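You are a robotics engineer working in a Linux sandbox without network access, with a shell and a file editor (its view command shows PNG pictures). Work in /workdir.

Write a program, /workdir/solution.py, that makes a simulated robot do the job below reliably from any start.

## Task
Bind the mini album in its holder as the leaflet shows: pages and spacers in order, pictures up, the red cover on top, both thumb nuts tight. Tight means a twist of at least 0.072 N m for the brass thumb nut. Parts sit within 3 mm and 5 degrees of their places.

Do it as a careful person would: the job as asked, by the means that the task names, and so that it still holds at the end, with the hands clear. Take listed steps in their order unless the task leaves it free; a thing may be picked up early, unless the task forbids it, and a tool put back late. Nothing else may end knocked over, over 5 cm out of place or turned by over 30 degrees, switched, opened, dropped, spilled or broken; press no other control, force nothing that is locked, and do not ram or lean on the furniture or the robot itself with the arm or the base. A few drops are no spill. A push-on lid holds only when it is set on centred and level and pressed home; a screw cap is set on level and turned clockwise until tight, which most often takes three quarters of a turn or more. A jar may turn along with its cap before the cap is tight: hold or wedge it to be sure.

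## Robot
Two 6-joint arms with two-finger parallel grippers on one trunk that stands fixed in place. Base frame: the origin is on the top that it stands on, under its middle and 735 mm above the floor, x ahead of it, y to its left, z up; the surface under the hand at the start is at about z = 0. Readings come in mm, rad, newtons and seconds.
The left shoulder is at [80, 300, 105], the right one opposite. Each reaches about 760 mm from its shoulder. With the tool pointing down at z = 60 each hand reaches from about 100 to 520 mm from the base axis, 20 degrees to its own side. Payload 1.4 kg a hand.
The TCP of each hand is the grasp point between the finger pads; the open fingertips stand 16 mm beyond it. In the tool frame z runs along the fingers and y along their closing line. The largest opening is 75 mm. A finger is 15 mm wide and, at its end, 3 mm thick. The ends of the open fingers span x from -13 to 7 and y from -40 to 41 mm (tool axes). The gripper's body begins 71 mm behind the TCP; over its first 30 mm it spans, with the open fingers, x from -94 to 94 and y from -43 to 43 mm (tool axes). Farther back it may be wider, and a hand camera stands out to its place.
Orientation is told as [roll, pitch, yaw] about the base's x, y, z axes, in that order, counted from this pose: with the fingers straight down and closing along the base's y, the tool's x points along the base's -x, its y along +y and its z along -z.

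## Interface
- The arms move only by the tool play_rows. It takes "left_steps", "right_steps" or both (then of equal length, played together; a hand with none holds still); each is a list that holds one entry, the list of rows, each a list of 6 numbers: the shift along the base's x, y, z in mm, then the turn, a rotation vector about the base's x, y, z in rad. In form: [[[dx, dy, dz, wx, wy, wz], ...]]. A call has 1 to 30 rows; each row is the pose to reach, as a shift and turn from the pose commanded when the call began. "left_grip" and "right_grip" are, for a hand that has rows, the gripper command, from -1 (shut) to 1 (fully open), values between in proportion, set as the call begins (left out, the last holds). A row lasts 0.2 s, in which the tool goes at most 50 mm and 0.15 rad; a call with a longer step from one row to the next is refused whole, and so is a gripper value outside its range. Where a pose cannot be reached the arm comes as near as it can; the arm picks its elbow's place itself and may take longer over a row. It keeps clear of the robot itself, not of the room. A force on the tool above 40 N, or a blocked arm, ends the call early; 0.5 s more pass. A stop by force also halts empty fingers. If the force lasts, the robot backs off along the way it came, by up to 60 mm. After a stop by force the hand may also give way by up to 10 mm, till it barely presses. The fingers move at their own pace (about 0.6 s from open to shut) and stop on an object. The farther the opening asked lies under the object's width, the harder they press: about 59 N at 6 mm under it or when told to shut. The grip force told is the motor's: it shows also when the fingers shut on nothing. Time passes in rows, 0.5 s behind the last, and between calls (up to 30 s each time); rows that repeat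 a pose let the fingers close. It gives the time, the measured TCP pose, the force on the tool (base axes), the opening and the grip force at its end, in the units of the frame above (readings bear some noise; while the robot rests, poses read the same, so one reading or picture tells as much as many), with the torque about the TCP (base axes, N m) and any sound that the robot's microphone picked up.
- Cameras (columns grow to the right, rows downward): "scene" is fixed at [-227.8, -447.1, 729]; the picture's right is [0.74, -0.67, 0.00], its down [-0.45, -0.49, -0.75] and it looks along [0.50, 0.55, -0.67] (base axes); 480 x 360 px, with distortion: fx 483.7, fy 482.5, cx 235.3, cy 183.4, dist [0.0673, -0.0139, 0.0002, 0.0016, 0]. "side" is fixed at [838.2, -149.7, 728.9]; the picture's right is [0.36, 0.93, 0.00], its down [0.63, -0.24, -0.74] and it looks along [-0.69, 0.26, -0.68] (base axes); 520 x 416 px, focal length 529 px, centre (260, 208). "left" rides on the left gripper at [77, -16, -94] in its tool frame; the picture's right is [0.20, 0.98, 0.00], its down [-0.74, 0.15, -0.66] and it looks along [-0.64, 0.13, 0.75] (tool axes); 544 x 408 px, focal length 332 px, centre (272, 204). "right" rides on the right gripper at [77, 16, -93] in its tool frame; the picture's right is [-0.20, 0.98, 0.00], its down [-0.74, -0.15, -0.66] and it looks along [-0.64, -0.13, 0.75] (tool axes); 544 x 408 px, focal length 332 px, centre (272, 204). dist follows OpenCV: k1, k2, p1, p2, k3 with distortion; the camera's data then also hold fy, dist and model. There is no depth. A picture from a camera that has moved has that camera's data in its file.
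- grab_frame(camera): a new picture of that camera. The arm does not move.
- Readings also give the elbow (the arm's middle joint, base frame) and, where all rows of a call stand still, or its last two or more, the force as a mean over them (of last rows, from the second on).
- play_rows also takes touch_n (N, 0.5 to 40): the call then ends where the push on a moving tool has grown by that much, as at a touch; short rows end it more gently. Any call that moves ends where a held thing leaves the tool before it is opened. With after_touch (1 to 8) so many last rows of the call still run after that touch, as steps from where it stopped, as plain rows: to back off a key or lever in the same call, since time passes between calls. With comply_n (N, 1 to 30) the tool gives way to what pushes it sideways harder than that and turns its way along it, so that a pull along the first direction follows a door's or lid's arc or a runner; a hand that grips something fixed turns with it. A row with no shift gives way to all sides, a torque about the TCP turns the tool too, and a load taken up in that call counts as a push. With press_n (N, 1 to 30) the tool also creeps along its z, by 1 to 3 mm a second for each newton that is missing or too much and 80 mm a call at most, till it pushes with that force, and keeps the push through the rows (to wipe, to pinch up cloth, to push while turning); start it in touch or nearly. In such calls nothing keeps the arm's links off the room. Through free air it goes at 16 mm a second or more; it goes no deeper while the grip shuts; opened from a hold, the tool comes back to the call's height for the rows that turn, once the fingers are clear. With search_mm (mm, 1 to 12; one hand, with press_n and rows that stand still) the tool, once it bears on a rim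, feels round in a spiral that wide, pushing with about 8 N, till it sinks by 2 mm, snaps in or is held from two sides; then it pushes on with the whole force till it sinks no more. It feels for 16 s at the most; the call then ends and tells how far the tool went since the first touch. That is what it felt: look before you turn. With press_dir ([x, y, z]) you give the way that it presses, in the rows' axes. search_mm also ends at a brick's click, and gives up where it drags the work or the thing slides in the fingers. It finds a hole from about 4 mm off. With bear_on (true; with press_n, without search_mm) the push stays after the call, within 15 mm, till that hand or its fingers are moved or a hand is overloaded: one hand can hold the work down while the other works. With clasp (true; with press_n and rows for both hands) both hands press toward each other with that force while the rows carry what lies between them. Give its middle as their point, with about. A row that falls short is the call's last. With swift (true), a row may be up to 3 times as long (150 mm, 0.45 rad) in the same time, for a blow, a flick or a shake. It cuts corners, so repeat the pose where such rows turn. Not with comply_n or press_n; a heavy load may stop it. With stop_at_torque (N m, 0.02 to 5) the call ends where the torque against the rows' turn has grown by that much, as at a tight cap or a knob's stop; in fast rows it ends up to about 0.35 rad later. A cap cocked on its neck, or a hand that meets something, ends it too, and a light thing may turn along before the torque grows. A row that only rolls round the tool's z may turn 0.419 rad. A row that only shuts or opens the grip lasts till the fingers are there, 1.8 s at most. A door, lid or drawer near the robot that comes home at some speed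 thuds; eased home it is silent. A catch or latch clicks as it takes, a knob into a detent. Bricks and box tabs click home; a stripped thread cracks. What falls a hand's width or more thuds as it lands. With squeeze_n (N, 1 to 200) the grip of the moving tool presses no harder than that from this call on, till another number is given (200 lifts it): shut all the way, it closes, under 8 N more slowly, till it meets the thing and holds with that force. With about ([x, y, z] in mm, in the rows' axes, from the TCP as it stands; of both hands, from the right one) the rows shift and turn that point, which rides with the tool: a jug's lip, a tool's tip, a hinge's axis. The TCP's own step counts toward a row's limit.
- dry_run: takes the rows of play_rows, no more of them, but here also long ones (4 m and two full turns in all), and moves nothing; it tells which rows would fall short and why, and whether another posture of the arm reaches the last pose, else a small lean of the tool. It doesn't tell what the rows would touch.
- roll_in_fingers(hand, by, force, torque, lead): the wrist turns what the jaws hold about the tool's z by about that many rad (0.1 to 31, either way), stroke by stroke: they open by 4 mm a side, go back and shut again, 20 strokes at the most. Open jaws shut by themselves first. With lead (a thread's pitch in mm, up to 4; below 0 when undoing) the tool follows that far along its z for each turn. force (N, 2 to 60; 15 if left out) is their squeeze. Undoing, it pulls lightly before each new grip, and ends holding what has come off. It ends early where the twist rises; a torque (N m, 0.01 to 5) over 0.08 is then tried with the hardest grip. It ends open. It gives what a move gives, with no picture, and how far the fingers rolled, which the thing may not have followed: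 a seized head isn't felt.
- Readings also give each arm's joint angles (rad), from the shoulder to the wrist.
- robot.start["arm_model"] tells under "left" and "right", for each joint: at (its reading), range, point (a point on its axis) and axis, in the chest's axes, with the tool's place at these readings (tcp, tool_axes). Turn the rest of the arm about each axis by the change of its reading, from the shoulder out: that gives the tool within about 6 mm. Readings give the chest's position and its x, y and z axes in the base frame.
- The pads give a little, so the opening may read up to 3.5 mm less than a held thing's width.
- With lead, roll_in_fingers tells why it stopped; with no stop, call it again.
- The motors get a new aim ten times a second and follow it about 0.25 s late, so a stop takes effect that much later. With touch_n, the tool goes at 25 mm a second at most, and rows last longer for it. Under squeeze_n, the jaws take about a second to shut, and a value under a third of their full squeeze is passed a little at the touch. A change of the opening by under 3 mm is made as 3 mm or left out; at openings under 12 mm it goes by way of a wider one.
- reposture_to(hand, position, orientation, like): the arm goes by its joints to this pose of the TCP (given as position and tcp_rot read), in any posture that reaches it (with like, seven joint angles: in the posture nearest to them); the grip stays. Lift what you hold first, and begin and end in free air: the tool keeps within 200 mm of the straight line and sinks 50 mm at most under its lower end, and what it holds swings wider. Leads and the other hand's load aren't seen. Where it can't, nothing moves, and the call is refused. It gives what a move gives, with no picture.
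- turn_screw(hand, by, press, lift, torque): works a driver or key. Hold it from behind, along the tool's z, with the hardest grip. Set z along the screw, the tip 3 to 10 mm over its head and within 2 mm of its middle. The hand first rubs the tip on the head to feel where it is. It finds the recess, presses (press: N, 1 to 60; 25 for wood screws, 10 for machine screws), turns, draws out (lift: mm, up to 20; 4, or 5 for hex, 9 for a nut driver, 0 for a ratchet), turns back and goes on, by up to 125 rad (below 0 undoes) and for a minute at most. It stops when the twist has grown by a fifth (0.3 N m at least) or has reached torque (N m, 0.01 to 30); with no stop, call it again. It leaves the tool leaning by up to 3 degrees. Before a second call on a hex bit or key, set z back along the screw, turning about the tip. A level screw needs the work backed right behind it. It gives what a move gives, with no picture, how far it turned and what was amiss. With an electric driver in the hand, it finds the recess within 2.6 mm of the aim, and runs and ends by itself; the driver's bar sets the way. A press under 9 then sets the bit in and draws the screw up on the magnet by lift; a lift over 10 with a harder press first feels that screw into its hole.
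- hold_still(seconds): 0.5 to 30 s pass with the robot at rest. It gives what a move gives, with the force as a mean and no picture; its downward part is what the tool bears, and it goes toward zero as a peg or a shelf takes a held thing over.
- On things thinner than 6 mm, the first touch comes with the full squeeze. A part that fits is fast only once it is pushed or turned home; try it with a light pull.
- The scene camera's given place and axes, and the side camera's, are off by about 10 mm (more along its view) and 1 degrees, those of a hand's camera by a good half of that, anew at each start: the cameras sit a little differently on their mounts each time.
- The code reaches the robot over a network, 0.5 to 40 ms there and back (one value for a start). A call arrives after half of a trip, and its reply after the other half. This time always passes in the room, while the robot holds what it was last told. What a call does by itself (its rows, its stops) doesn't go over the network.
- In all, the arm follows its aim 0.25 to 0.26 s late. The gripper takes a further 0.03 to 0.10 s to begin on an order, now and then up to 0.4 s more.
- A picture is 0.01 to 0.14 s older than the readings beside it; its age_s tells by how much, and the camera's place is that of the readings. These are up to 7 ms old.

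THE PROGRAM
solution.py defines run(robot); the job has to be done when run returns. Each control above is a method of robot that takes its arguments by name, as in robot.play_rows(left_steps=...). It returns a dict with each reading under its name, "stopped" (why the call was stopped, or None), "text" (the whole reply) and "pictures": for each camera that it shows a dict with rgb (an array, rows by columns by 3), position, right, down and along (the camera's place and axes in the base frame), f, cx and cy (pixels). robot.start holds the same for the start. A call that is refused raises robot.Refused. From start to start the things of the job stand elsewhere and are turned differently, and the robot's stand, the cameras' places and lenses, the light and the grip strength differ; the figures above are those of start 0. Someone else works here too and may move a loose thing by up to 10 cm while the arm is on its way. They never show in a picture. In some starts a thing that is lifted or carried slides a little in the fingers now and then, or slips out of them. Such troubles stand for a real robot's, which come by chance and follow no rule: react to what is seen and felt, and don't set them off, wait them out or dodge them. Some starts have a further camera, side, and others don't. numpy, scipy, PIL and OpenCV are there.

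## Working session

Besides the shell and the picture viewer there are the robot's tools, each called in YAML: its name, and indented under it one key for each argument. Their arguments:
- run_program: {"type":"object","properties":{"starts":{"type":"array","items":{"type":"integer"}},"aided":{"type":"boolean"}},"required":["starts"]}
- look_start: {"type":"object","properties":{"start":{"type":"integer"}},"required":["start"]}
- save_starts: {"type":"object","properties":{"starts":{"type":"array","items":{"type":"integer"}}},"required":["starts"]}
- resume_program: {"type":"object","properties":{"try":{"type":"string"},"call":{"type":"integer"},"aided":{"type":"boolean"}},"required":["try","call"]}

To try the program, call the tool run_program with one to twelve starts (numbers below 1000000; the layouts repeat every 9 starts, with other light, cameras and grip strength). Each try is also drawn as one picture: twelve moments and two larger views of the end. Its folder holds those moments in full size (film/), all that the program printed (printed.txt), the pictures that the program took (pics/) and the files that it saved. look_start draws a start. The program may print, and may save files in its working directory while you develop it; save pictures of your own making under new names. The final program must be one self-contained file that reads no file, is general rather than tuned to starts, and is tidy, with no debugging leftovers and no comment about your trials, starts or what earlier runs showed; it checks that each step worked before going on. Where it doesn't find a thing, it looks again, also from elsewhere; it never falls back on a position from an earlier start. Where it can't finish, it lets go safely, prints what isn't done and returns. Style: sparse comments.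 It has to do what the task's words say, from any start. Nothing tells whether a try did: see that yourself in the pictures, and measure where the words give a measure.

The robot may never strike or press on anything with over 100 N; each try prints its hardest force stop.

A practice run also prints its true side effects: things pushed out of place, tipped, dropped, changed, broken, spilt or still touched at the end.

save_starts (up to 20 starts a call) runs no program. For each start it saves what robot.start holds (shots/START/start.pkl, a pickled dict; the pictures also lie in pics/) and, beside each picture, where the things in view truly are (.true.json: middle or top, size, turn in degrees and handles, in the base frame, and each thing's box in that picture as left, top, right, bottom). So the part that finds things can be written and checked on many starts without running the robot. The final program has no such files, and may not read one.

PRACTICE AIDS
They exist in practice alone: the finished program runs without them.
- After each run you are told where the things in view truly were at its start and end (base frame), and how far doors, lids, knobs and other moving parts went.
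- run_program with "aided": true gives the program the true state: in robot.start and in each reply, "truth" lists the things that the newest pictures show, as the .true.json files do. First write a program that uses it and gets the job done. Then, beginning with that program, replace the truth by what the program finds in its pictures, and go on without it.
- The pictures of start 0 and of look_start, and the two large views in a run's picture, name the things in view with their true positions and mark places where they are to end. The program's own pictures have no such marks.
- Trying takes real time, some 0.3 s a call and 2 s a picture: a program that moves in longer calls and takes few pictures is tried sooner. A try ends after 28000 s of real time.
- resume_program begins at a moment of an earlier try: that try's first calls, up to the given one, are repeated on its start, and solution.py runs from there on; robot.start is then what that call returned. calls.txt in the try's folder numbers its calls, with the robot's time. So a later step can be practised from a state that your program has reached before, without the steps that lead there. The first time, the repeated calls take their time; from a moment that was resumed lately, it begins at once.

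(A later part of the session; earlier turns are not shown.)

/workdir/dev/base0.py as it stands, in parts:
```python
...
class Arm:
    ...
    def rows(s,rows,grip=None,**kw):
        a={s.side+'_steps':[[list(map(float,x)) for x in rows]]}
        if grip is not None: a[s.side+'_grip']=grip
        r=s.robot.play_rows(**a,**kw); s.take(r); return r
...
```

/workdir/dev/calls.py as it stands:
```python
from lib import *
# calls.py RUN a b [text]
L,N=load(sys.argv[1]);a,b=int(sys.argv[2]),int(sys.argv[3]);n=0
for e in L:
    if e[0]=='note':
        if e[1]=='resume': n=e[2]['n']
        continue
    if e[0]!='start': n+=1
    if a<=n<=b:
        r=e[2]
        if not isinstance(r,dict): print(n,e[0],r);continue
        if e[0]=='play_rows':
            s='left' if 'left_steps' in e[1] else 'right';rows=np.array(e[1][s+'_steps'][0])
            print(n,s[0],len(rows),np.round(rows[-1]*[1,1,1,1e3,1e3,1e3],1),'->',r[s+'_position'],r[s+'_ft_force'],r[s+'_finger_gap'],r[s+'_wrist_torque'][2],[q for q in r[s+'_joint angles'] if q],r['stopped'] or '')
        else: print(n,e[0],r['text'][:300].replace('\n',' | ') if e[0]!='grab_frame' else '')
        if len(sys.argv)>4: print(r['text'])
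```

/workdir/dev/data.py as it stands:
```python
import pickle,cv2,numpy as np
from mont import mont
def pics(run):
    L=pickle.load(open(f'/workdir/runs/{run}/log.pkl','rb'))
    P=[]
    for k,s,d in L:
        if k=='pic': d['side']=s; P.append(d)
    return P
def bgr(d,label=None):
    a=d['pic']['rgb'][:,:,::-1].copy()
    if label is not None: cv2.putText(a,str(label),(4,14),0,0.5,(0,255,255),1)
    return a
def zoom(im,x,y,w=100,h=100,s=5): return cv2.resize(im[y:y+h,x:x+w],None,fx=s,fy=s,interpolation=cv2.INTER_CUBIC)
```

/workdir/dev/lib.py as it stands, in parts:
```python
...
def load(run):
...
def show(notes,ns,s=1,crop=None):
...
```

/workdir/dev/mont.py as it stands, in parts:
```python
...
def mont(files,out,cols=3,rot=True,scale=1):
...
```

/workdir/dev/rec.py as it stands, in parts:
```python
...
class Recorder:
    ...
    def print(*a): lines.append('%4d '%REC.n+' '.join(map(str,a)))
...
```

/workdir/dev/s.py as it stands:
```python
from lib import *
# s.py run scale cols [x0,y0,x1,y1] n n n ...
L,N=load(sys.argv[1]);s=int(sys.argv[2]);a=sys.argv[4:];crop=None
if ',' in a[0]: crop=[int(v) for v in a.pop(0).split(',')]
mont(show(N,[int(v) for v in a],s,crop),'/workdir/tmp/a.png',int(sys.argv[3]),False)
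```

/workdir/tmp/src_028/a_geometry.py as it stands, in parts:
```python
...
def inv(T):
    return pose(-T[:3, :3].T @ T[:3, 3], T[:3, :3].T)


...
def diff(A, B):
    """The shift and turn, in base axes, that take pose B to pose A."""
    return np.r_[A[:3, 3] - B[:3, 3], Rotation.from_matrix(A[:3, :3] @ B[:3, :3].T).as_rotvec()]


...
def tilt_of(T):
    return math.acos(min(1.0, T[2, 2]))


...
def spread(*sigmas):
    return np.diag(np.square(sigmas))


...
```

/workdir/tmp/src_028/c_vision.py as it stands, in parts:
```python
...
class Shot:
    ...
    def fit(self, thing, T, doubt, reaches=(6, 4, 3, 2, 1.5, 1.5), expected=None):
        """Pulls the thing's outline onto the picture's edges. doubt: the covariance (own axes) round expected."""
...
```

```bash
cd /workdir; cat dev/r26.py dev/r29.py; for r in runs/02[5789]* runs/030*; do echo $r; grep 'pitch\|through\|Trouble' $r/out.txt | awk '/pitch/{n=$1; w=$2" "($3=="page"||$3=="cover"||$3=="nut"?$4:$3)} /through/{printf "%s:%d(%s,%s) ", w,$1-n,$3,$4} /Trouble/{printf "T "}'; echo; done
```

```text
from lib import *
r=sys.argv[1];a,b=int(sys.argv[2]),int(sys.argv[3])
L,N=load(r)
for d in N:
    if a<=d['n']<=b and d['tag'] in('holder','held'): print(d['n'],d['tag'],'%.2f %d'%(d['fit'].support,d['fit'].good.sum()),d['off']*[1,1,1,1e3,1e3,1e3])
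from lib import *
for r in sys.argv[1:]:
    L,N=load(r);H=[d for d in N if d['tag']=='held']
    print(r,len(H),'min support %.2f'%min(d['fit'].support for d in H),[(d['n'],d['thing'].name[:3],np.round(d['off']*[1,1,1,1e3,1e3,1e3]).astype(int).tolist()) for d in H if norm(d['off'][:3])>2 or norm(d['off'][3:])>0.04][:14])
    P=[d for d in N if d['tag']=='part'];print('   part merits',np.round(sorted(d['merit'] for d in P)[:6],2))
    for tag in('holder','seated','nut'):
        P=[d for d in N if d['tag']==tag];print('  ',tag,np.round(sorted(d['fit'].support for d in P)[:6],2))
runs/025_start101
blue right:43(0,0) spacer right:28(0,0) yellow left:25(0,0) T spacer right:30(0,1) pink left:38(0,0) spacer left:153(0,6) green left:43(0,2) spacer left:33(0,0) T T title left:32(0,0) red right:56(0,0) thumb left:49(0,0) thumb left:25(0,0) T 
runs/025_start102
blue left:29(0,0) spacer left:42(0,0) yellow left:29(0,0) spacer left:39(0,0) pink left:23(0,0) spacer left:127(0,8) green left:29(0,0) spacer left:82(0,6) title left:38(0,2) red right:61(1,1) thumb left:34(0,0) thumb left:34(0,0) 
runs/027_start103
blue right:37(0,0) spacer left:26(0,0) yellow left:36(0,0) spacer right:36(0,0) pink left:26(0,0) spacer right:39(0,0) green left:38(0,0) spacer left:38(0,0) title left:28(0,0) red right:43(0,1) thumb left:38(0,0) thumb left:49(0,0) 
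runs/027_start105
blue right:29(0,0) spacer left:28(0,0) yellow left:27(0,0) spacer right:36(0,0) pink left:24(0,0) spacer left:24(0,0) green left:35(0,0) spacer right:42(0,0) title left:23(0,0) red right:38(0,0) thumb left:25(0,0) T thumb left:61(0,0) 
runs/028_start107
blue right:47(0,0) spacer right:44(0,0) yellow left:29(0,0) spacer left:26(0,0) pink left:28(0,0) spacer right:97(1,4) green left:41(0,0) spacer left:31(0,0) title left:23(0,0) red right:37(0,0) thumb left:19(0,0) thumb left:26(0,0) 
runs/028_start108
blue right:25(0,0) spacer left:38(0,0) yellow left:25(0,0) spacer left:26(0,0) pink left:32(0,0) spacer right:41(0,0) green left:26(0,0) spacer right:34(1,0) title left:31(0,0) red right:76(0,3) thumb left:35(0,0) thumb left:142(3,0) 
runs/029_start109
T blue right:106(1,4) T spacer left:28(0,0) T yellow left:24(0,0) T spacer right:36(0,0) T pink left:38(0,0) T T T T T T 
runs/029_start113
T blue right:43(0,0) T spacer right:49(0,0) T yellow left:25(0,0) T T spacer right:59(0,0) T pink left:28(0,0) T T T T T T 
runs/030_start115
T T T T blue left:29(0,0) T T T T T T 
runs/030_start122
T T T blue right:51(0,0) T spacer left:26(0,0) yellow left:32(0,0) T spacer right:38(0,0) pink left:28(0,0) spacer right:93(0,4) green left:37(0,0) spacer left:40(0,0) title left:31(0,0) red right:46(0,0) T thumb left:38(0,0) T thumb left:28(0,0) 
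```

```bash
cd /workdir/dev; python3 r26.py 030_start122 380 500 | head -60; python3 s.py 030_start122 3 3 150,0,390,260 421 478 485 538 672 675
```

```text
380 held 0.92 118 [-0.24 -0.19  0.19 -1.32 -0.52  2.39]
383 held 0.88 114 [-0.42 -0.18  0.33 -1.6  -0.66  3.56]
383 holder 0.97 112 [-0.12  0.49 -0.34  1.39 -1.31  0.15]
386 held 0.92 118 [-0.36 -0.14  0.36 -1.66 -0.62  1.99]
386 holder 0.93 168 [-0.41  0.66 -0.38  2.6   2.72  0.25]
389 held 0.95 123 [-0.37 -0.14  0.35 -1.48 -1.21  1.76]
389 holder 0.92 166 [-0.26  0.38  0.18  0.44  2.06  0.82]
393 held 0.83 107 [-0.35 -0.21  0.29 -1.45 -0.9   3.79]
393 holder 0.95 164 [-0.21  0.06 -0.57 -0.02  2.59 -0.24]
400 held 0.95 123 [-0.42 -0.15  0.37 -1.65 -0.28  2.1 ]
400 holder 0.94 165 [-0.16  0.13  0.81 -0.27  1.48 -0.03]
406 held 0.92 118 [-0.38 -0.14  0.33 -0.88 -1.32  2.16]
406 holder 0.97 173 [-0.57  0.02 -0.19  0.21  1.35  0.06]
411 held 0.91 116 [-0.38 -0.19  0.34 -1.44 -0.48  3.12]
411 holder 0.95 166 [ 0.18  0.17  0.06  0.08  1.32 -0.21]
415 held 0.87 112 [-0.36 -0.2   0.29 -1.56 -2.26  3.72]
415 holder 0.95 157 [-0.67  0.08 -0.93  0.33  2.47  0.12]
417 held 0.86 111 [-0.41 -0.24  0.19 -1.15 -1.9   3.75]
417 holder 0.93 152 [ 0.03  0.05 -0.03 -0.16  1.25 -1.  ]
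421 held 0.77 98 [ 0.36 -0.27  0.23 -0.65  0.02  2.09]
421 holder 0.96 154 [-0.01 -0.08 -0.21 -0.11  2.56 -0.46]
427 held 0.79 101 [ 0.33 -0.27  0.35 -0.8  -0.27  4.02]
427 holder 0.94 153 [ 0.5  -0.39  0.47 -0.56 -0.09 -0.99]
433 held 0.85 100 [-0.33 -0.27  0.14 -1.19 -2.67  2.75]
433 holder 0.96 152 [-0.25  0.56  0.43 -0.14  1.4  -1.24]
437 held 0.89 102 [  0.89  -0.39  -0.2   -1.42 -15.97   6.7 ]
437 holder 0.96 159 [ 0.76 -0.03  0.06 -0.02  1.38 -0.92]
441 held 0.84 97 [-0.69 -0.03 -0.09 -0.17 -0.92 -0.26]
441 holder 0.95 151 [-0.45 -0.32 -1.18  0.24  1.71 -1.44]
448 held 0.81 93 [-0.05 -0.02  0.18 -0.3   0.74  1.63]
448 holder 0.94 154 [ 0.37  0.06  0.86 -0.52 -0.1  -0.78]
452 held 0.86 100 [-0.75 -0.03 -0.06 -0.58 -0.59  0.36]
452 holder 0.96 157 [-0.93  0.5  -0.04  0.06  2.39 -0.25]
456 held 0.85 98 [ 0.01 -0.02  0.09 -0.07  2.35  0.49]
456 holder 0.96 153 [-0.33  0.02 -0.83  0.25  1.89  0.4 ]
462 held 0.83 96 [ 0.08 -0.03 -0.03  0.35  0.22  0.36]
462 holder 0.95 152 [-0.08  0.11  1.03 -0.54  1.42 -1.82]
465 held 0.85 98 [ 0.07 -0.01 -0.    0.07  1.68 -0.28]
465 holder 0.96 154 [-0.29 -0.34 -1.34  0.42  3.04  0.84]
469 held 0.78 91 [-0.63 -0.01 -0.07 -0.24 -1.11  0.65]
469 holder 0.96 155 [ 0.26  0.4   1.43 -0.63  0.2  -1.11]
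474 held 0.84 97 [ 0.06  0.02  0.05 -0.16  0.36  0.14]
474 holder 0.88 144 [ 0.87 -0.21 -0.06 -0.22  0.46 -3.55]
478 held 0.85 99 [-0.74 -0.   -0.04 -0.59  0.77 -2.04]
478 holder 0.90 143 [-0.67  0.07 -0.91  0.37  2.05  1.13]
481 held 0.86 101 [-0.76 -0.04 -0.11 -0.39  0.31 -1.66]
481 holder 0.91 144 [-0.05 -0.05  1.28 -0.77  1.14 -2.26]
485 held 0.80 93 [-0.72 -0.01 -0.06 -0.23 -0.76 -0.98]
485 holder 0.89 142 [ 0.1   0.1  -1.28  0.54  1.81 -0.38]
492 held 0.85 99 [-0.73  0.02 -0.02 -0.72 -1.63 -0.75]
492 holder 0.91 146 [-0.17  0.34  0.83 -0.4  -0.2  -2.83]
494 held 0.84 98 [-0.75  0.01 -0.01 -0.66 -1.83 -0.95]
494 holder 0.93 150 [-0.47  0.61  0.23 -0.01  2.47  1.15]
498 held 0.81 93 [-0.04  0.01  0.04 -0.06  0.02 -1.06]
498 holder 0.93 148 [-0.1  -0.51 -1.25  0.28  1.41 -1.48]
```

View /workdir/tmp/a.png

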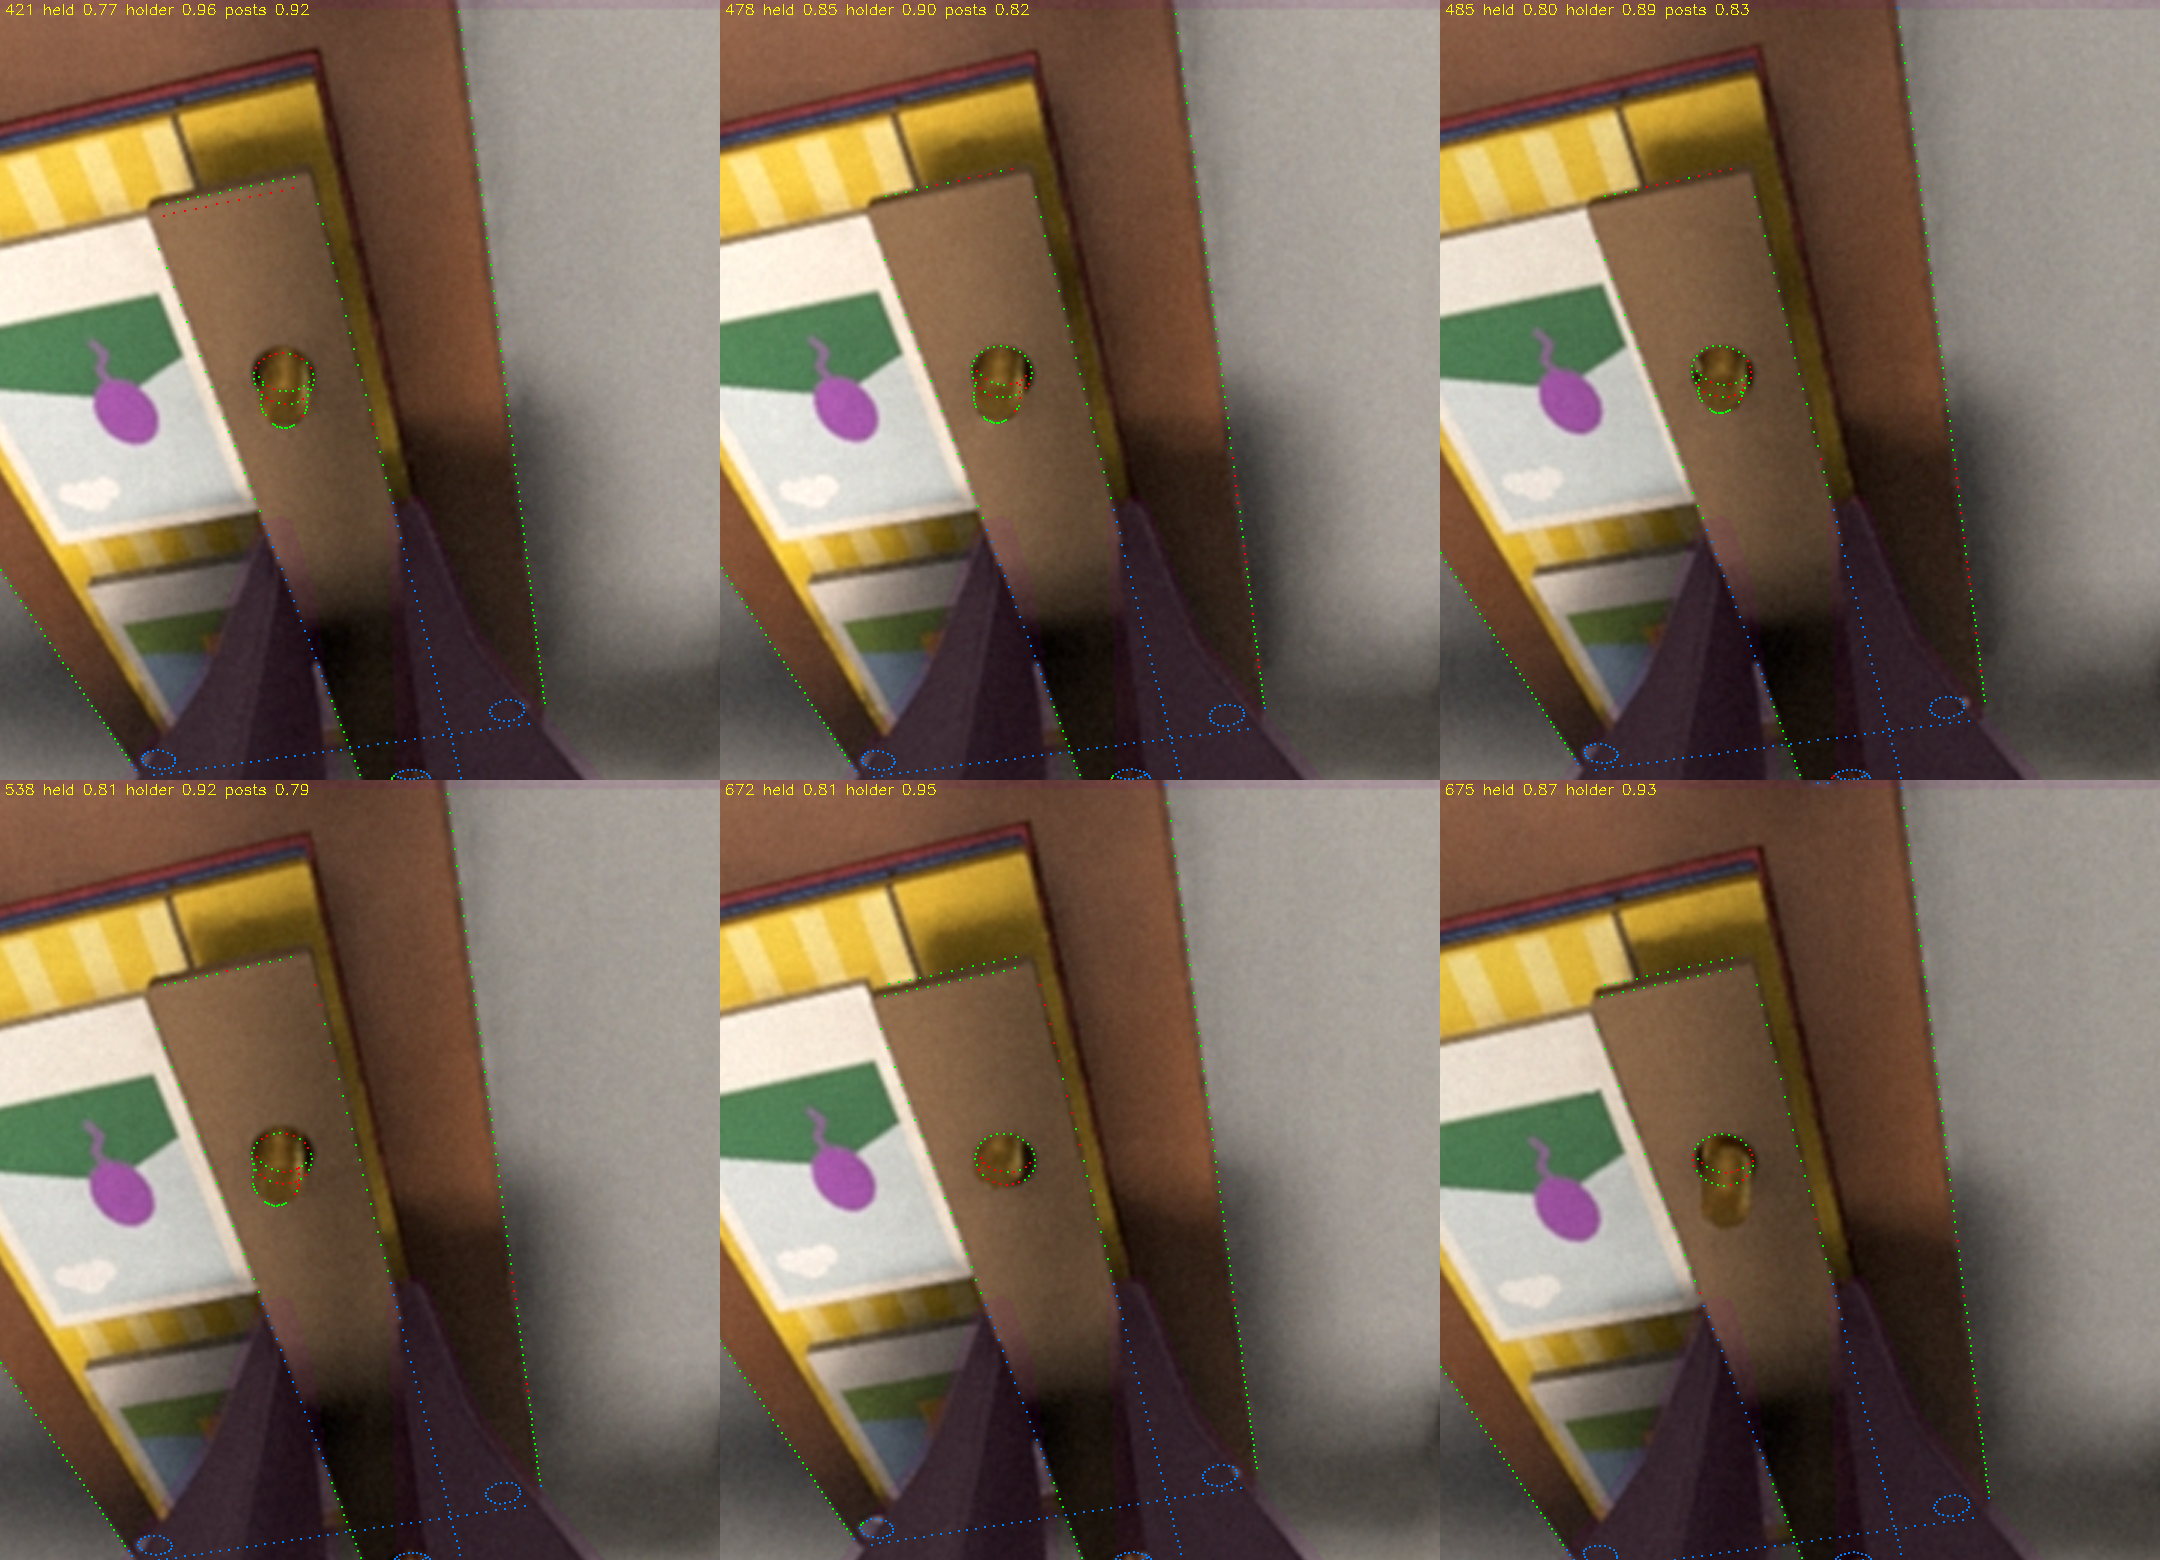

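```bash
cd /workdir/dev; cat > r31.py <<'E'
from lib import *
import re
TIGHT_=spread(0.02,0.02,0.02,0.0003,0.0003,0.0003)
for r in sys.argv[1:]:
    L,N=load(r)
    at={}
    for l in open(f'/workdir/runs/{r}/out.txt'):
        m=re.match(r'\s*(\d+)    at \[(.*?)\]',l)
        if m: at[int(m[1])]=np.array(m[2].split(),float)[2::3]
    ref=None;rows=[];last=None
    def flush():
        if rows:
            a=np.array(rows)
            i=(a[:,1]-a[:,2]).argmax()
            print(r[:3],r[9:],last['thing'].name[:6],last['arm'][0],'n',len(a),'dev x,y,z,pitch,yaw',np.abs(a[:,3:]).max(0)[[0,1,2,4,5]].round(1),'worst',int(a[i,0]),'free %.2f fixed %.2f'%tuple(a[i,1:3]),'minfixed %.2f'%a[:,2].min())
        rows.clear()
    for d in N:
        if d['tag']=='part': flush();ref=None
        if d['tag']!='held': continue
        s=d['shot'];rel=inv(s.T)@d['fit'].T;last=d
        if d['n'] not in at or at[d['n']].min()>40.5 and not rows: ref=rel;continue
        if ref is None: continue
        f=s.fit(d['thing'],s.T@ref,TIGHT_,(1.5,1.5))
        rows.append(np.r_[d['n'],d['fit'].support,f.support,diff(inv(ref)@rel,np.eye(4))*[1,1,1,1e3,1e3,1e3]])
    flush()
E
python3 r31.py 027_start103 028_start107 028_start108 029_start109 029_start113 030_start122 025_start102
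```

```text
027 103 blue p r n 3 dev x,y,z,pitch,yaw [0.1 0.  0.1 1.5 1. ] worst 130 free 0.91 fixed 0.89 minfixed 0.89
027 103 spacer l n 3 dev x,y,z,pitch,yaw [0.6 0.  0.1 5.5 2.1] worst 168 free 0.78 fixed 0.76 minfixed 0.76
027 103 yellow l n 4 dev x,y,z,pitch,yaw [0.2 0.1 0.3 2.1 1.3] worst 206 free 0.90 fixed 0.88 minfixed 0.88
027 103 spacer r n 2 dev x,y,z,pitch,yaw [0.1 0.  0.1 1.3 1.6] worst 258 free 0.88 fixed 0.88 minfixed 0.88
027 103 pink p l n 3 dev x,y,z,pitch,yaw [0.1 0.  0.2 0.8 0.2] worst 285 free 0.85 fixed 0.84 minfixed 0.84
027 103 spacer r n 3 dev x,y,z,pitch,yaw [0.1 0.  0.2 0.5 0.7] worst 332 free 0.91 fixed 0.92 minfixed 0.79
027 103 green  l n 4 dev x,y,z,pitch,yaw [0.1 0.1 0.1 1.3 1.9] worst 379 free 0.85 fixed 0.84 minfixed 0.83
027 103 spacer l n 3 dev x,y,z,pitch,yaw [0.6 0.  0.1 2.9 1.7] worst 417 free 0.82 fixed 0.81 minfixed 0.81
027 103 title  l n 3 dev x,y,z,pitch,yaw [0.1 0.  0.2 1.1 0.5] worst 499 free 0.90 fixed 0.88 minfixed 0.88
027 103 red co r n 6 dev x,y,z,pitch,yaw [0.2 0.  0.3 4.9 1.3] worst 548 free 0.83 fixed 0.78 minfixed 0.78
027 103 thumb  l n 1 dev x,y,z,pitch,yaw [0.5 0.1 1.  1.3 0. ] worst 592 free 0.98 fixed 0.82 minfixed 0.82
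027 103 thumb  l n 1 dev x,y,z,pitch,yaw [0.5 0.  1.  0.4 0. ] worst 735 free 0.96 fixed 0.86 minfixed 0.86
028 107 blue p r n 4 dev x,y,z,pitch,yaw [0.  0.  0.  0.2 0.4] worst 153 free 0.95 fixed 0.94 minfixed 0.93
028 107 spacer r n 4 dev x,y,z,pitch,yaw [0.1 0.1 0.1 1.7 1.6] worst 192 free 0.93 fixed 0.90 minfixed 0.90
028 107 yellow l n 3 dev x,y,z,pitch,yaw [0.1 0.  0.1 0.6 0.3] worst 240 free 0.93 fixed 0.92 minfixed 0.92
028 107 spacer l n 3 dev x,y,z,pitch,yaw [0.6 0.1 0.2 4.  2.1] worst 271 free 0.82 fixed 0.78 minfixed 0.78
028 107 pink p l n 3 dev x,y,z,pitch,yaw [0.1 0.  0.1 1.5 0.3] worst 306 free 0.96 fixed 0.95 minfixed 0.95
028 107 spacer r n 19 dev x,y,z,pitch,yaw [0.7 0.  0.1 7.7 1.6] worst 393 free 0.86 fixed 0.83 minfixed 0.83
028 107 green  l n 4 dev x,y,z,pitch,yaw [0.  0.  0.1 0.5 0.6] worst 455 free 0.91 fixed 0.90 minfixed 0.88
028 107 spacer l n 3 dev x,y,z,pitch,yaw [0.6 0.  0.1 4.4 0.7] worst 501 free 0.84 fixed 0.83 minfixed 0.83
028 107 title  l n 3 dev x,y,z,pitch,yaw [0.  0.  0.1 0.9 0.1] worst 559 free 0.94 fixed 0.94 minfixed 0.91
028 107 red co r n 4 dev x,y,z,pitch,yaw [0.1 0.  0.1 1.6 0.2] worst 608 free 0.93 fixed 0.90 minfixed 0.90
028 107 thumb  l n 1 dev x,y,z,pitch,yaw [0.  0.  0.1 0.2 0. ] worst 633 free 0.98 fixed 1.00 minfixed 1.00
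028 107 thumb  l n 1 dev x,y,z,pitch,yaw [0.1 0.  0.1 0.7 0. ] worst 750 free 0.90 fixed 0.92 minfixed 0.92
028 108 blue p r n 2 dev x,y,z,pitch,yaw [0.  0.  0.1 1.2 0.2] worst 124 free 0.89 fixed 0.87 minfixed 0.87
028 108 spacer l n 3 dev x,y,z,pitch,yaw [0.6 0.  0.1 2.  0.7] worst 169 free 0.91 fixed 0.89 minfixed 0.89
028 108 yellow l n 3 dev x,y,z,pitch,yaw [0.  0.  0.1 0.4 0.4] worst 202 free 0.95 fixed 0.95 minfixed 0.94
028 108 spacer l n 3 dev x,y,z,pitch,yaw [0.  0.1 0.1 2.3 2. ] worst 235 free 0.93 fixed 0.88 minfixed 0.88
028 108 pink p l n 4 dev x,y,z,pitch,yaw [0.8 0.1 0.1 4.9 1.9] worst 275 free 0.92 fixed 0.92 minfixed 0.92
028 108 spacer r n 3 dev x,y,z,pitch,yaw [0.  0.1 0.1 2.1 2. ] worst 321 free 0.80 fixed 0.71 minfixed 0.71
028 108 green  l n 3 dev x,y,z,pitch,yaw [0.8 0.  0.  6.  1.3] worst 349 free 0.94 fixed 0.93 minfixed 0.93
028 108 spacer r n 6 dev x,y,z,pitch,yaw [0.1 0.1 0.1 3.5 1.9] worst 393 free 0.90 fixed 0.84 minfixed 0.80
028 108 title  l n 3 dev x,y,z,pitch,yaw [0.  0.  0.1 0.7 0.7] worst 439 free 0.95 fixed 0.94 minfixed 0.93
028 108 red co r n 12 dev x,y,z,pitch,yaw [ 0.9  0.   0.7 11.2  1.4] worst 492 free 0.89 fixed 0.80 minfixed 0.76
028 108 thumb  l n 1 dev x,y,z,pitch,yaw [0.1 0.  0.2 0.1 0. ] worst 562 free 1.00 fixed 0.88 minfixed 0.88
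028 108 thumb  l n 17 dev x,y,z,pitch,yaw [0.2 0.  0.3 0.4 0. ] worst 776 free 0.96 fixed 0.88 minfixed 0.88
029 109 blue p r n 14 dev x,y,z,pitch,yaw [0.2 0.1 0.2 4.3 3.6] worst 167 free 0.88 fixed 0.86 minfixed 0.84
029 109 spacer l n 3 dev x,y,z,pitch,yaw [0.1 0.  0.1 1.1 1.1] worst 288 free 0.90 fixed 0.88 minfixed 0.85
029 109 yellow l n 3 dev x,y,z,pitch,yaw [0.1 0.  0.1 0.3 0.6] worst 358 free 0.91 fixed 0.89 minfixed 0.89
029 109 spacer r n 4 dev x,y,z,pitch,yaw [0.  0.1 0.1 0.3 1.2] worst 420 free 0.81 fixed 0.79 minfixed 0.79
029 109 pink p l n 3 dev x,y,z,pitch,yaw [0.  0.  0.  0.6 0.2] worst 533 free 0.94 fixed 0.93 minfixed 0.93
029 113 blue p r n 3 dev x,y,z,pitch,yaw [0.1 0.  0.2 2.2 1.5] worst 169 free 0.95 fixed 0.95 minfixed 0.92
029 113 spacer r n 3 dev x,y,z,pitch,yaw [0.  0.  0.3 1.5 0.8] worst 244 free 0.88 fixed 0.88 minfixed 0.82
029 113 yellow l n 3 dev x,y,z,pitch,yaw [0.8 0.  0.1 5.9 1.5] worst 321 free 0.92 fixed 0.92 minfixed 0.86
029 113 spacer r n 4 dev x,y,z,pitch,yaw [ 1.5  0.2  0.4 66.9 15. ] worst 418 free 0.83 fixed 0.63 minfixed 0.63
029 113 pink p l n 3 dev x,y,z,pitch,yaw [0.  0.1 0.1 0.9 1. ] worst 572 free 0.92 fixed 0.89 minfixed 0.89
030 122 blue p r n 3 dev x,y,z,pitch,yaw [0.1 0.  0.3 3.1 1.4] worst 261 free 0.91 fixed 0.89 minfixed 0.86
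030 122 spacer l n 3 dev x,y,z,pitch,yaw [0.8 0.  0.1 5.2 1.3] worst 323 free 0.81 fixed 0.72 minfixed 0.69
030 122 yellow l n 3 dev x,y,z,pitch,yaw [0.  0.  0.1 0.3 0.1] worst 353 free 0.91 fixed 0.90 minfixed 0.90
030 122 spacer r n 48 dev x,y,z,pitch,yaw [ 1.4  0.3  0.8 17.2 10.2] worst 571 free 0.88 fixed 0.59 minfixed 0.56
030 122 spacer r n 3 dev x,y,z,pitch,yaw [0.1 0.1 0.1 1.7 2.6] worst 675 free 0.87 fixed 0.79 minfixed 0.79
030 122 pink p l n 3 dev x,y,z,pitch,yaw [0.  0.  0.1 0.4 0.3] worst 710 free 0.91 fixed 0.90 minfixed 0.87
030 122 spacer r n 15 dev x,y,z,pitch,yaw [0.6 0.2 0.2 6.  3.5] worst 762 free 0.84 fixed 0.73 minfixed 0.71
030 122 green  l n 4 dev x,y,z,pitch,yaw [0.  0.  0.1 1.5 0.6] worst 848 free 0.90 fixed 0.90 minfixed 0.89
030 122 spacer l n 3 dev x,y,z,pitch,yaw [0.7 0.  0.  9.  2. ] worst 895 free 0.92 fixed 0.84 minfixed 0.79
030 122 title  l n 3 dev x,y,z,pitch,yaw [0.1 0.  0.1 1.1 0.1] worst 936 free 0.90 fixed 0.89 minfixed 0.86
030 122 red co r n 3 dev x,y,z,pitch,yaw [0.1 0.1 0.2 0.8 1.1] worst 993 free 0.79 fixed 0.76 minfixed 0.76
030 122 thumb  l n 1 dev x,y,z,pitch,yaw [0.1 0.  0.2 0.9 0. ] worst 1079 free 1.00 fixed 1.00 minfixed 1.00
030 122 thumb  l n 1 dev x,y,z,pitch,yaw [0.1 0.  0.6 0.9 0. ] worst 1219 free 1.00 fixed 0.86 minfixed 0.86
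025 102 blue p l n 3 dev x,y,z,pitch,yaw [0.1 0.  0.2 1.7 0.4] worst 133 free 0.91 fixed 0.91 minfixed 0.91
025 102 spacer l n 4 dev x,y,z,pitch,yaw [0.6 0.  0.1 6.  1.6] worst 169 free 0.87 fixed 0.85 minfixed 0.85
025 102 yellow l n 3 dev x,y,z,pitch,yaw [0.1 0.  0.1 0.9 0.6] worst 214 free 0.92 fixed 0.91 minfixed 0.91
025 102 spacer l n 3 dev x,y,z,pitch,yaw [0.1 0.1 0.1 3.5 3.1] worst 256 free 0.78 fixed 0.75 minfixed 0.75
025 102 pink p l n 3 dev x,y,z,pitch,yaw [0.1 0.  0.1 0.6 0.4] worst 286 free 0.93 fixed 0.92 minfixed 0.92
025 102 spacer l n 21 dev x,y,z,pitch,yaw [  1.1   0.2   2.  123.6  12.5] worst 416 free 0.87 fixed 0.23 minfixed 0.23
025 102 green  l n 3 dev x,y,z,pitch,yaw [0.  0.  0.1 2.  0.2] worst 448 free 0.95 fixed 0.94 minfixed 0.89
025 102 spacer l n 15 dev x,y,z,pitch,yaw [0.1 0.1 0.2 9.8 2.5] worst 536 free 0.83 fixed 0.72 minfixed 0.72
025 102 title  l n 5 dev x,y,z,pitch,yaw [0.2 0.  0.2 8.  0.9] worst 592 free 0.87 fixed 0.83 minfixed 0.83
025 102 red co r n 5 dev x,y,z,pitch,yaw [0.1 0.  0.1 1.1 0.7] worst 654 free 0.94 fixed 0.92 minfixed 0.91
025 102 thumb  l n 1 dev x,y,z,pitch,yaw [0.2 0.  0.2 0.2 0. ] worst 703 free 0.92 fixed 0.90 minfixed 0.90
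025 102 thumb  l n 1 dev x,y,z,pitch,yaw [0.3 0.  0.6 0.4 0. ] worst 817 free 0.90 fixed 0.94 minfixed 0.94
```

```bash
cd /workdir/dev; python3 - <<'E'
from lib import *
L,N=load('030_start122')
for d in N:
    if d['tag']=='part' and 130<d['n']<240: print(d['n'],round(d['merit'],2),d['fit'].T[:3,3],round(tilt_of(d['fit'].T),3),[ (t['centre'],t['tilt']) for t in d['truth'] if 'blue' in t['name']])
ns=[d['n'] for d in N if d['tag']=='part' and 130<d['n']<240]
mont(show(N,[ns[0],ns[1],ns[4],ns[-3],ns[-2],ns[-1]],1),'/workdir/tmp/a.png',3,False)
E
python3 calls.py 030_start122 138 150 | cut -c1-200
```

```text
138 0.99 [ 348.57 -265.03    5.37] 0.007 [([359.0, -258.0, 3.0], 0)]
140 0.84 [ 347.71 -264.33    2.91] 0.099 [([359.0, -258.0, 3.0], 0)]
149 0.83 [ 348.63 -265.41    1.37] 0.114 [([359.0, -258.0, 3.0], 0)]
155 0.81 [ 349.71 -265.62    0.71] 0.104 [([359.0, -258.0, 3.0], 0)]
161 0.84 [ 349.68 -265.9     0.67] 0.099 [([359.0, -258.0, 3.0], 0)]
175 0.98 [ 349.16 -265.17    5.55] 0.009 [([359.0, -258.0, 3.0], 0)]
177 0.87 [ 348.02 -264.64    2.88] 0.103 [([359.0, -258.0, 3.0], 0)]
186 0.83 [ 348.21 -265.49    1.8 ] 0.122 [([359.0, -258.0, 3.0], 0)]
192 0.83 [ 349.23 -265.33    0.9 ] 0.114 [([359.0, -258.0, 3.0], 0)]
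198 0.84 [ 349.4  -265.86    0.94] 0.105 [([359.0, -258.0, 3.0], 0)]
212 0.98 [ 348.93 -265.07    5.65] 0.008 [([359.0, -258.0, 3.0], 0)]
214 0.97 [ 348.22 -264.1     5.19] 0.008 [([359.0, -258.0, 3.0], 0)]
221 0.96 [ 348.19 -264.39    5.26] 0.01 [([359.0, -258.0, 3.0], 0)]
227 0.96 [ 348.26 -264.76    5.18] 0.01 [([359.0, -258.0, 3.0], 0)]
233 0.93 [ 348.22 -265.06    4.91] 0.009 [([359.0, -258.0, 3.0], 0)]
138 grab_frame 
139 r 6 [-11.3   0.9 -59.4 -24.4  24.7   0.4] -> [332.2, -258.8, 30.6] [-0.4, -1.7, 1.3] 75.0 0.04 [0.15, 0.119, 2.07, 0.815, 1.595, 0.087] 
140 grab_frame 
141 r 4 [  4.8  -8.2   6.3  77.5 -35.6  13.7] -> [336.2, -267.2, 29.1] [2.5, 1.8, 0.2] 75.0 -0.05 [0.091, 0.115, 2.077, 0.794, 1.534, 0.035] 
142 r 3 [-3.3  6.1 -0.1 38.7 26.  11. ] -> [333.7, -260.8, 29.2] [0.2, 0.0, -1.4] 75.0 -0.03 [0.091, 0.117, 2.079, 0.799, 1.492, 0.03] 
143 r 5 [ -2.2   0.1 -24.3  -2.   16.9   1.2] -> [330.7, -261.0, 20.6] [-1.2, 0.6, 9.8] 75.0 -0.04 [0.091, 0.129, 2.101, 0.775, 1.491, 0.026] 
144 r 2 [ -0.4  -1.1  -2.2 -15.9   4.5 -18.1] -> [330.9, -261.0, 20.6] [1.9, 1.1, 12.3] 74.8 0.02 [0.091, 0.127, 2.103, 0.773, 1.494, 0.031] 
145 r 2 [-0.1  1.   0.2 13.6 -0.4 16.8] -> [330.9, -260.9, 20.5] [0.7, 1.1, 14.4] 74.8 -0.07 [0.091, 0.127, 2.103, 0.773, 1.492, 0.031] 
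146 r 2 [-0.  -0.1 -0.1 -6.3 -0.9  7.1] -> [330.8, -260.6, 20.4] [-0.5, 0.1, 13.7] 74.8 -0.07 [0.093, 0.129, 2.103, 0.773, 1.494, 0.031] 
147 r 2 [ 0.  -0.1  0.1  5.5  0.4 -0.9] -> [330.9, -261.0, 20.5] [0.1, 1.1, 12.9] 74.8 -0.05 [0.091, 0.127, 2.103, 0.773, 1.492, 0.031] 
148 r 2 [-0.   0.  -0.1 -5.8 -0.6  2.9] -> [330.9, -260.9, 20.3] [-0.8, 0.7, 14.3] 74.8 -0.07 [0.091, 0.129, 2.103, 0.773, 1.494, 0.03] 
149 grab_frame 
150 r 2 [ 1.  -1.3 -1.5 21.4  2.8 -5. ] -> [331.0, -261.5, 20.5] [-1.4, 1.5, 15.5] 74.8 -0.11 [0.084, 0.129, 2.103, 0.773, 1.485, 0.028] 
```

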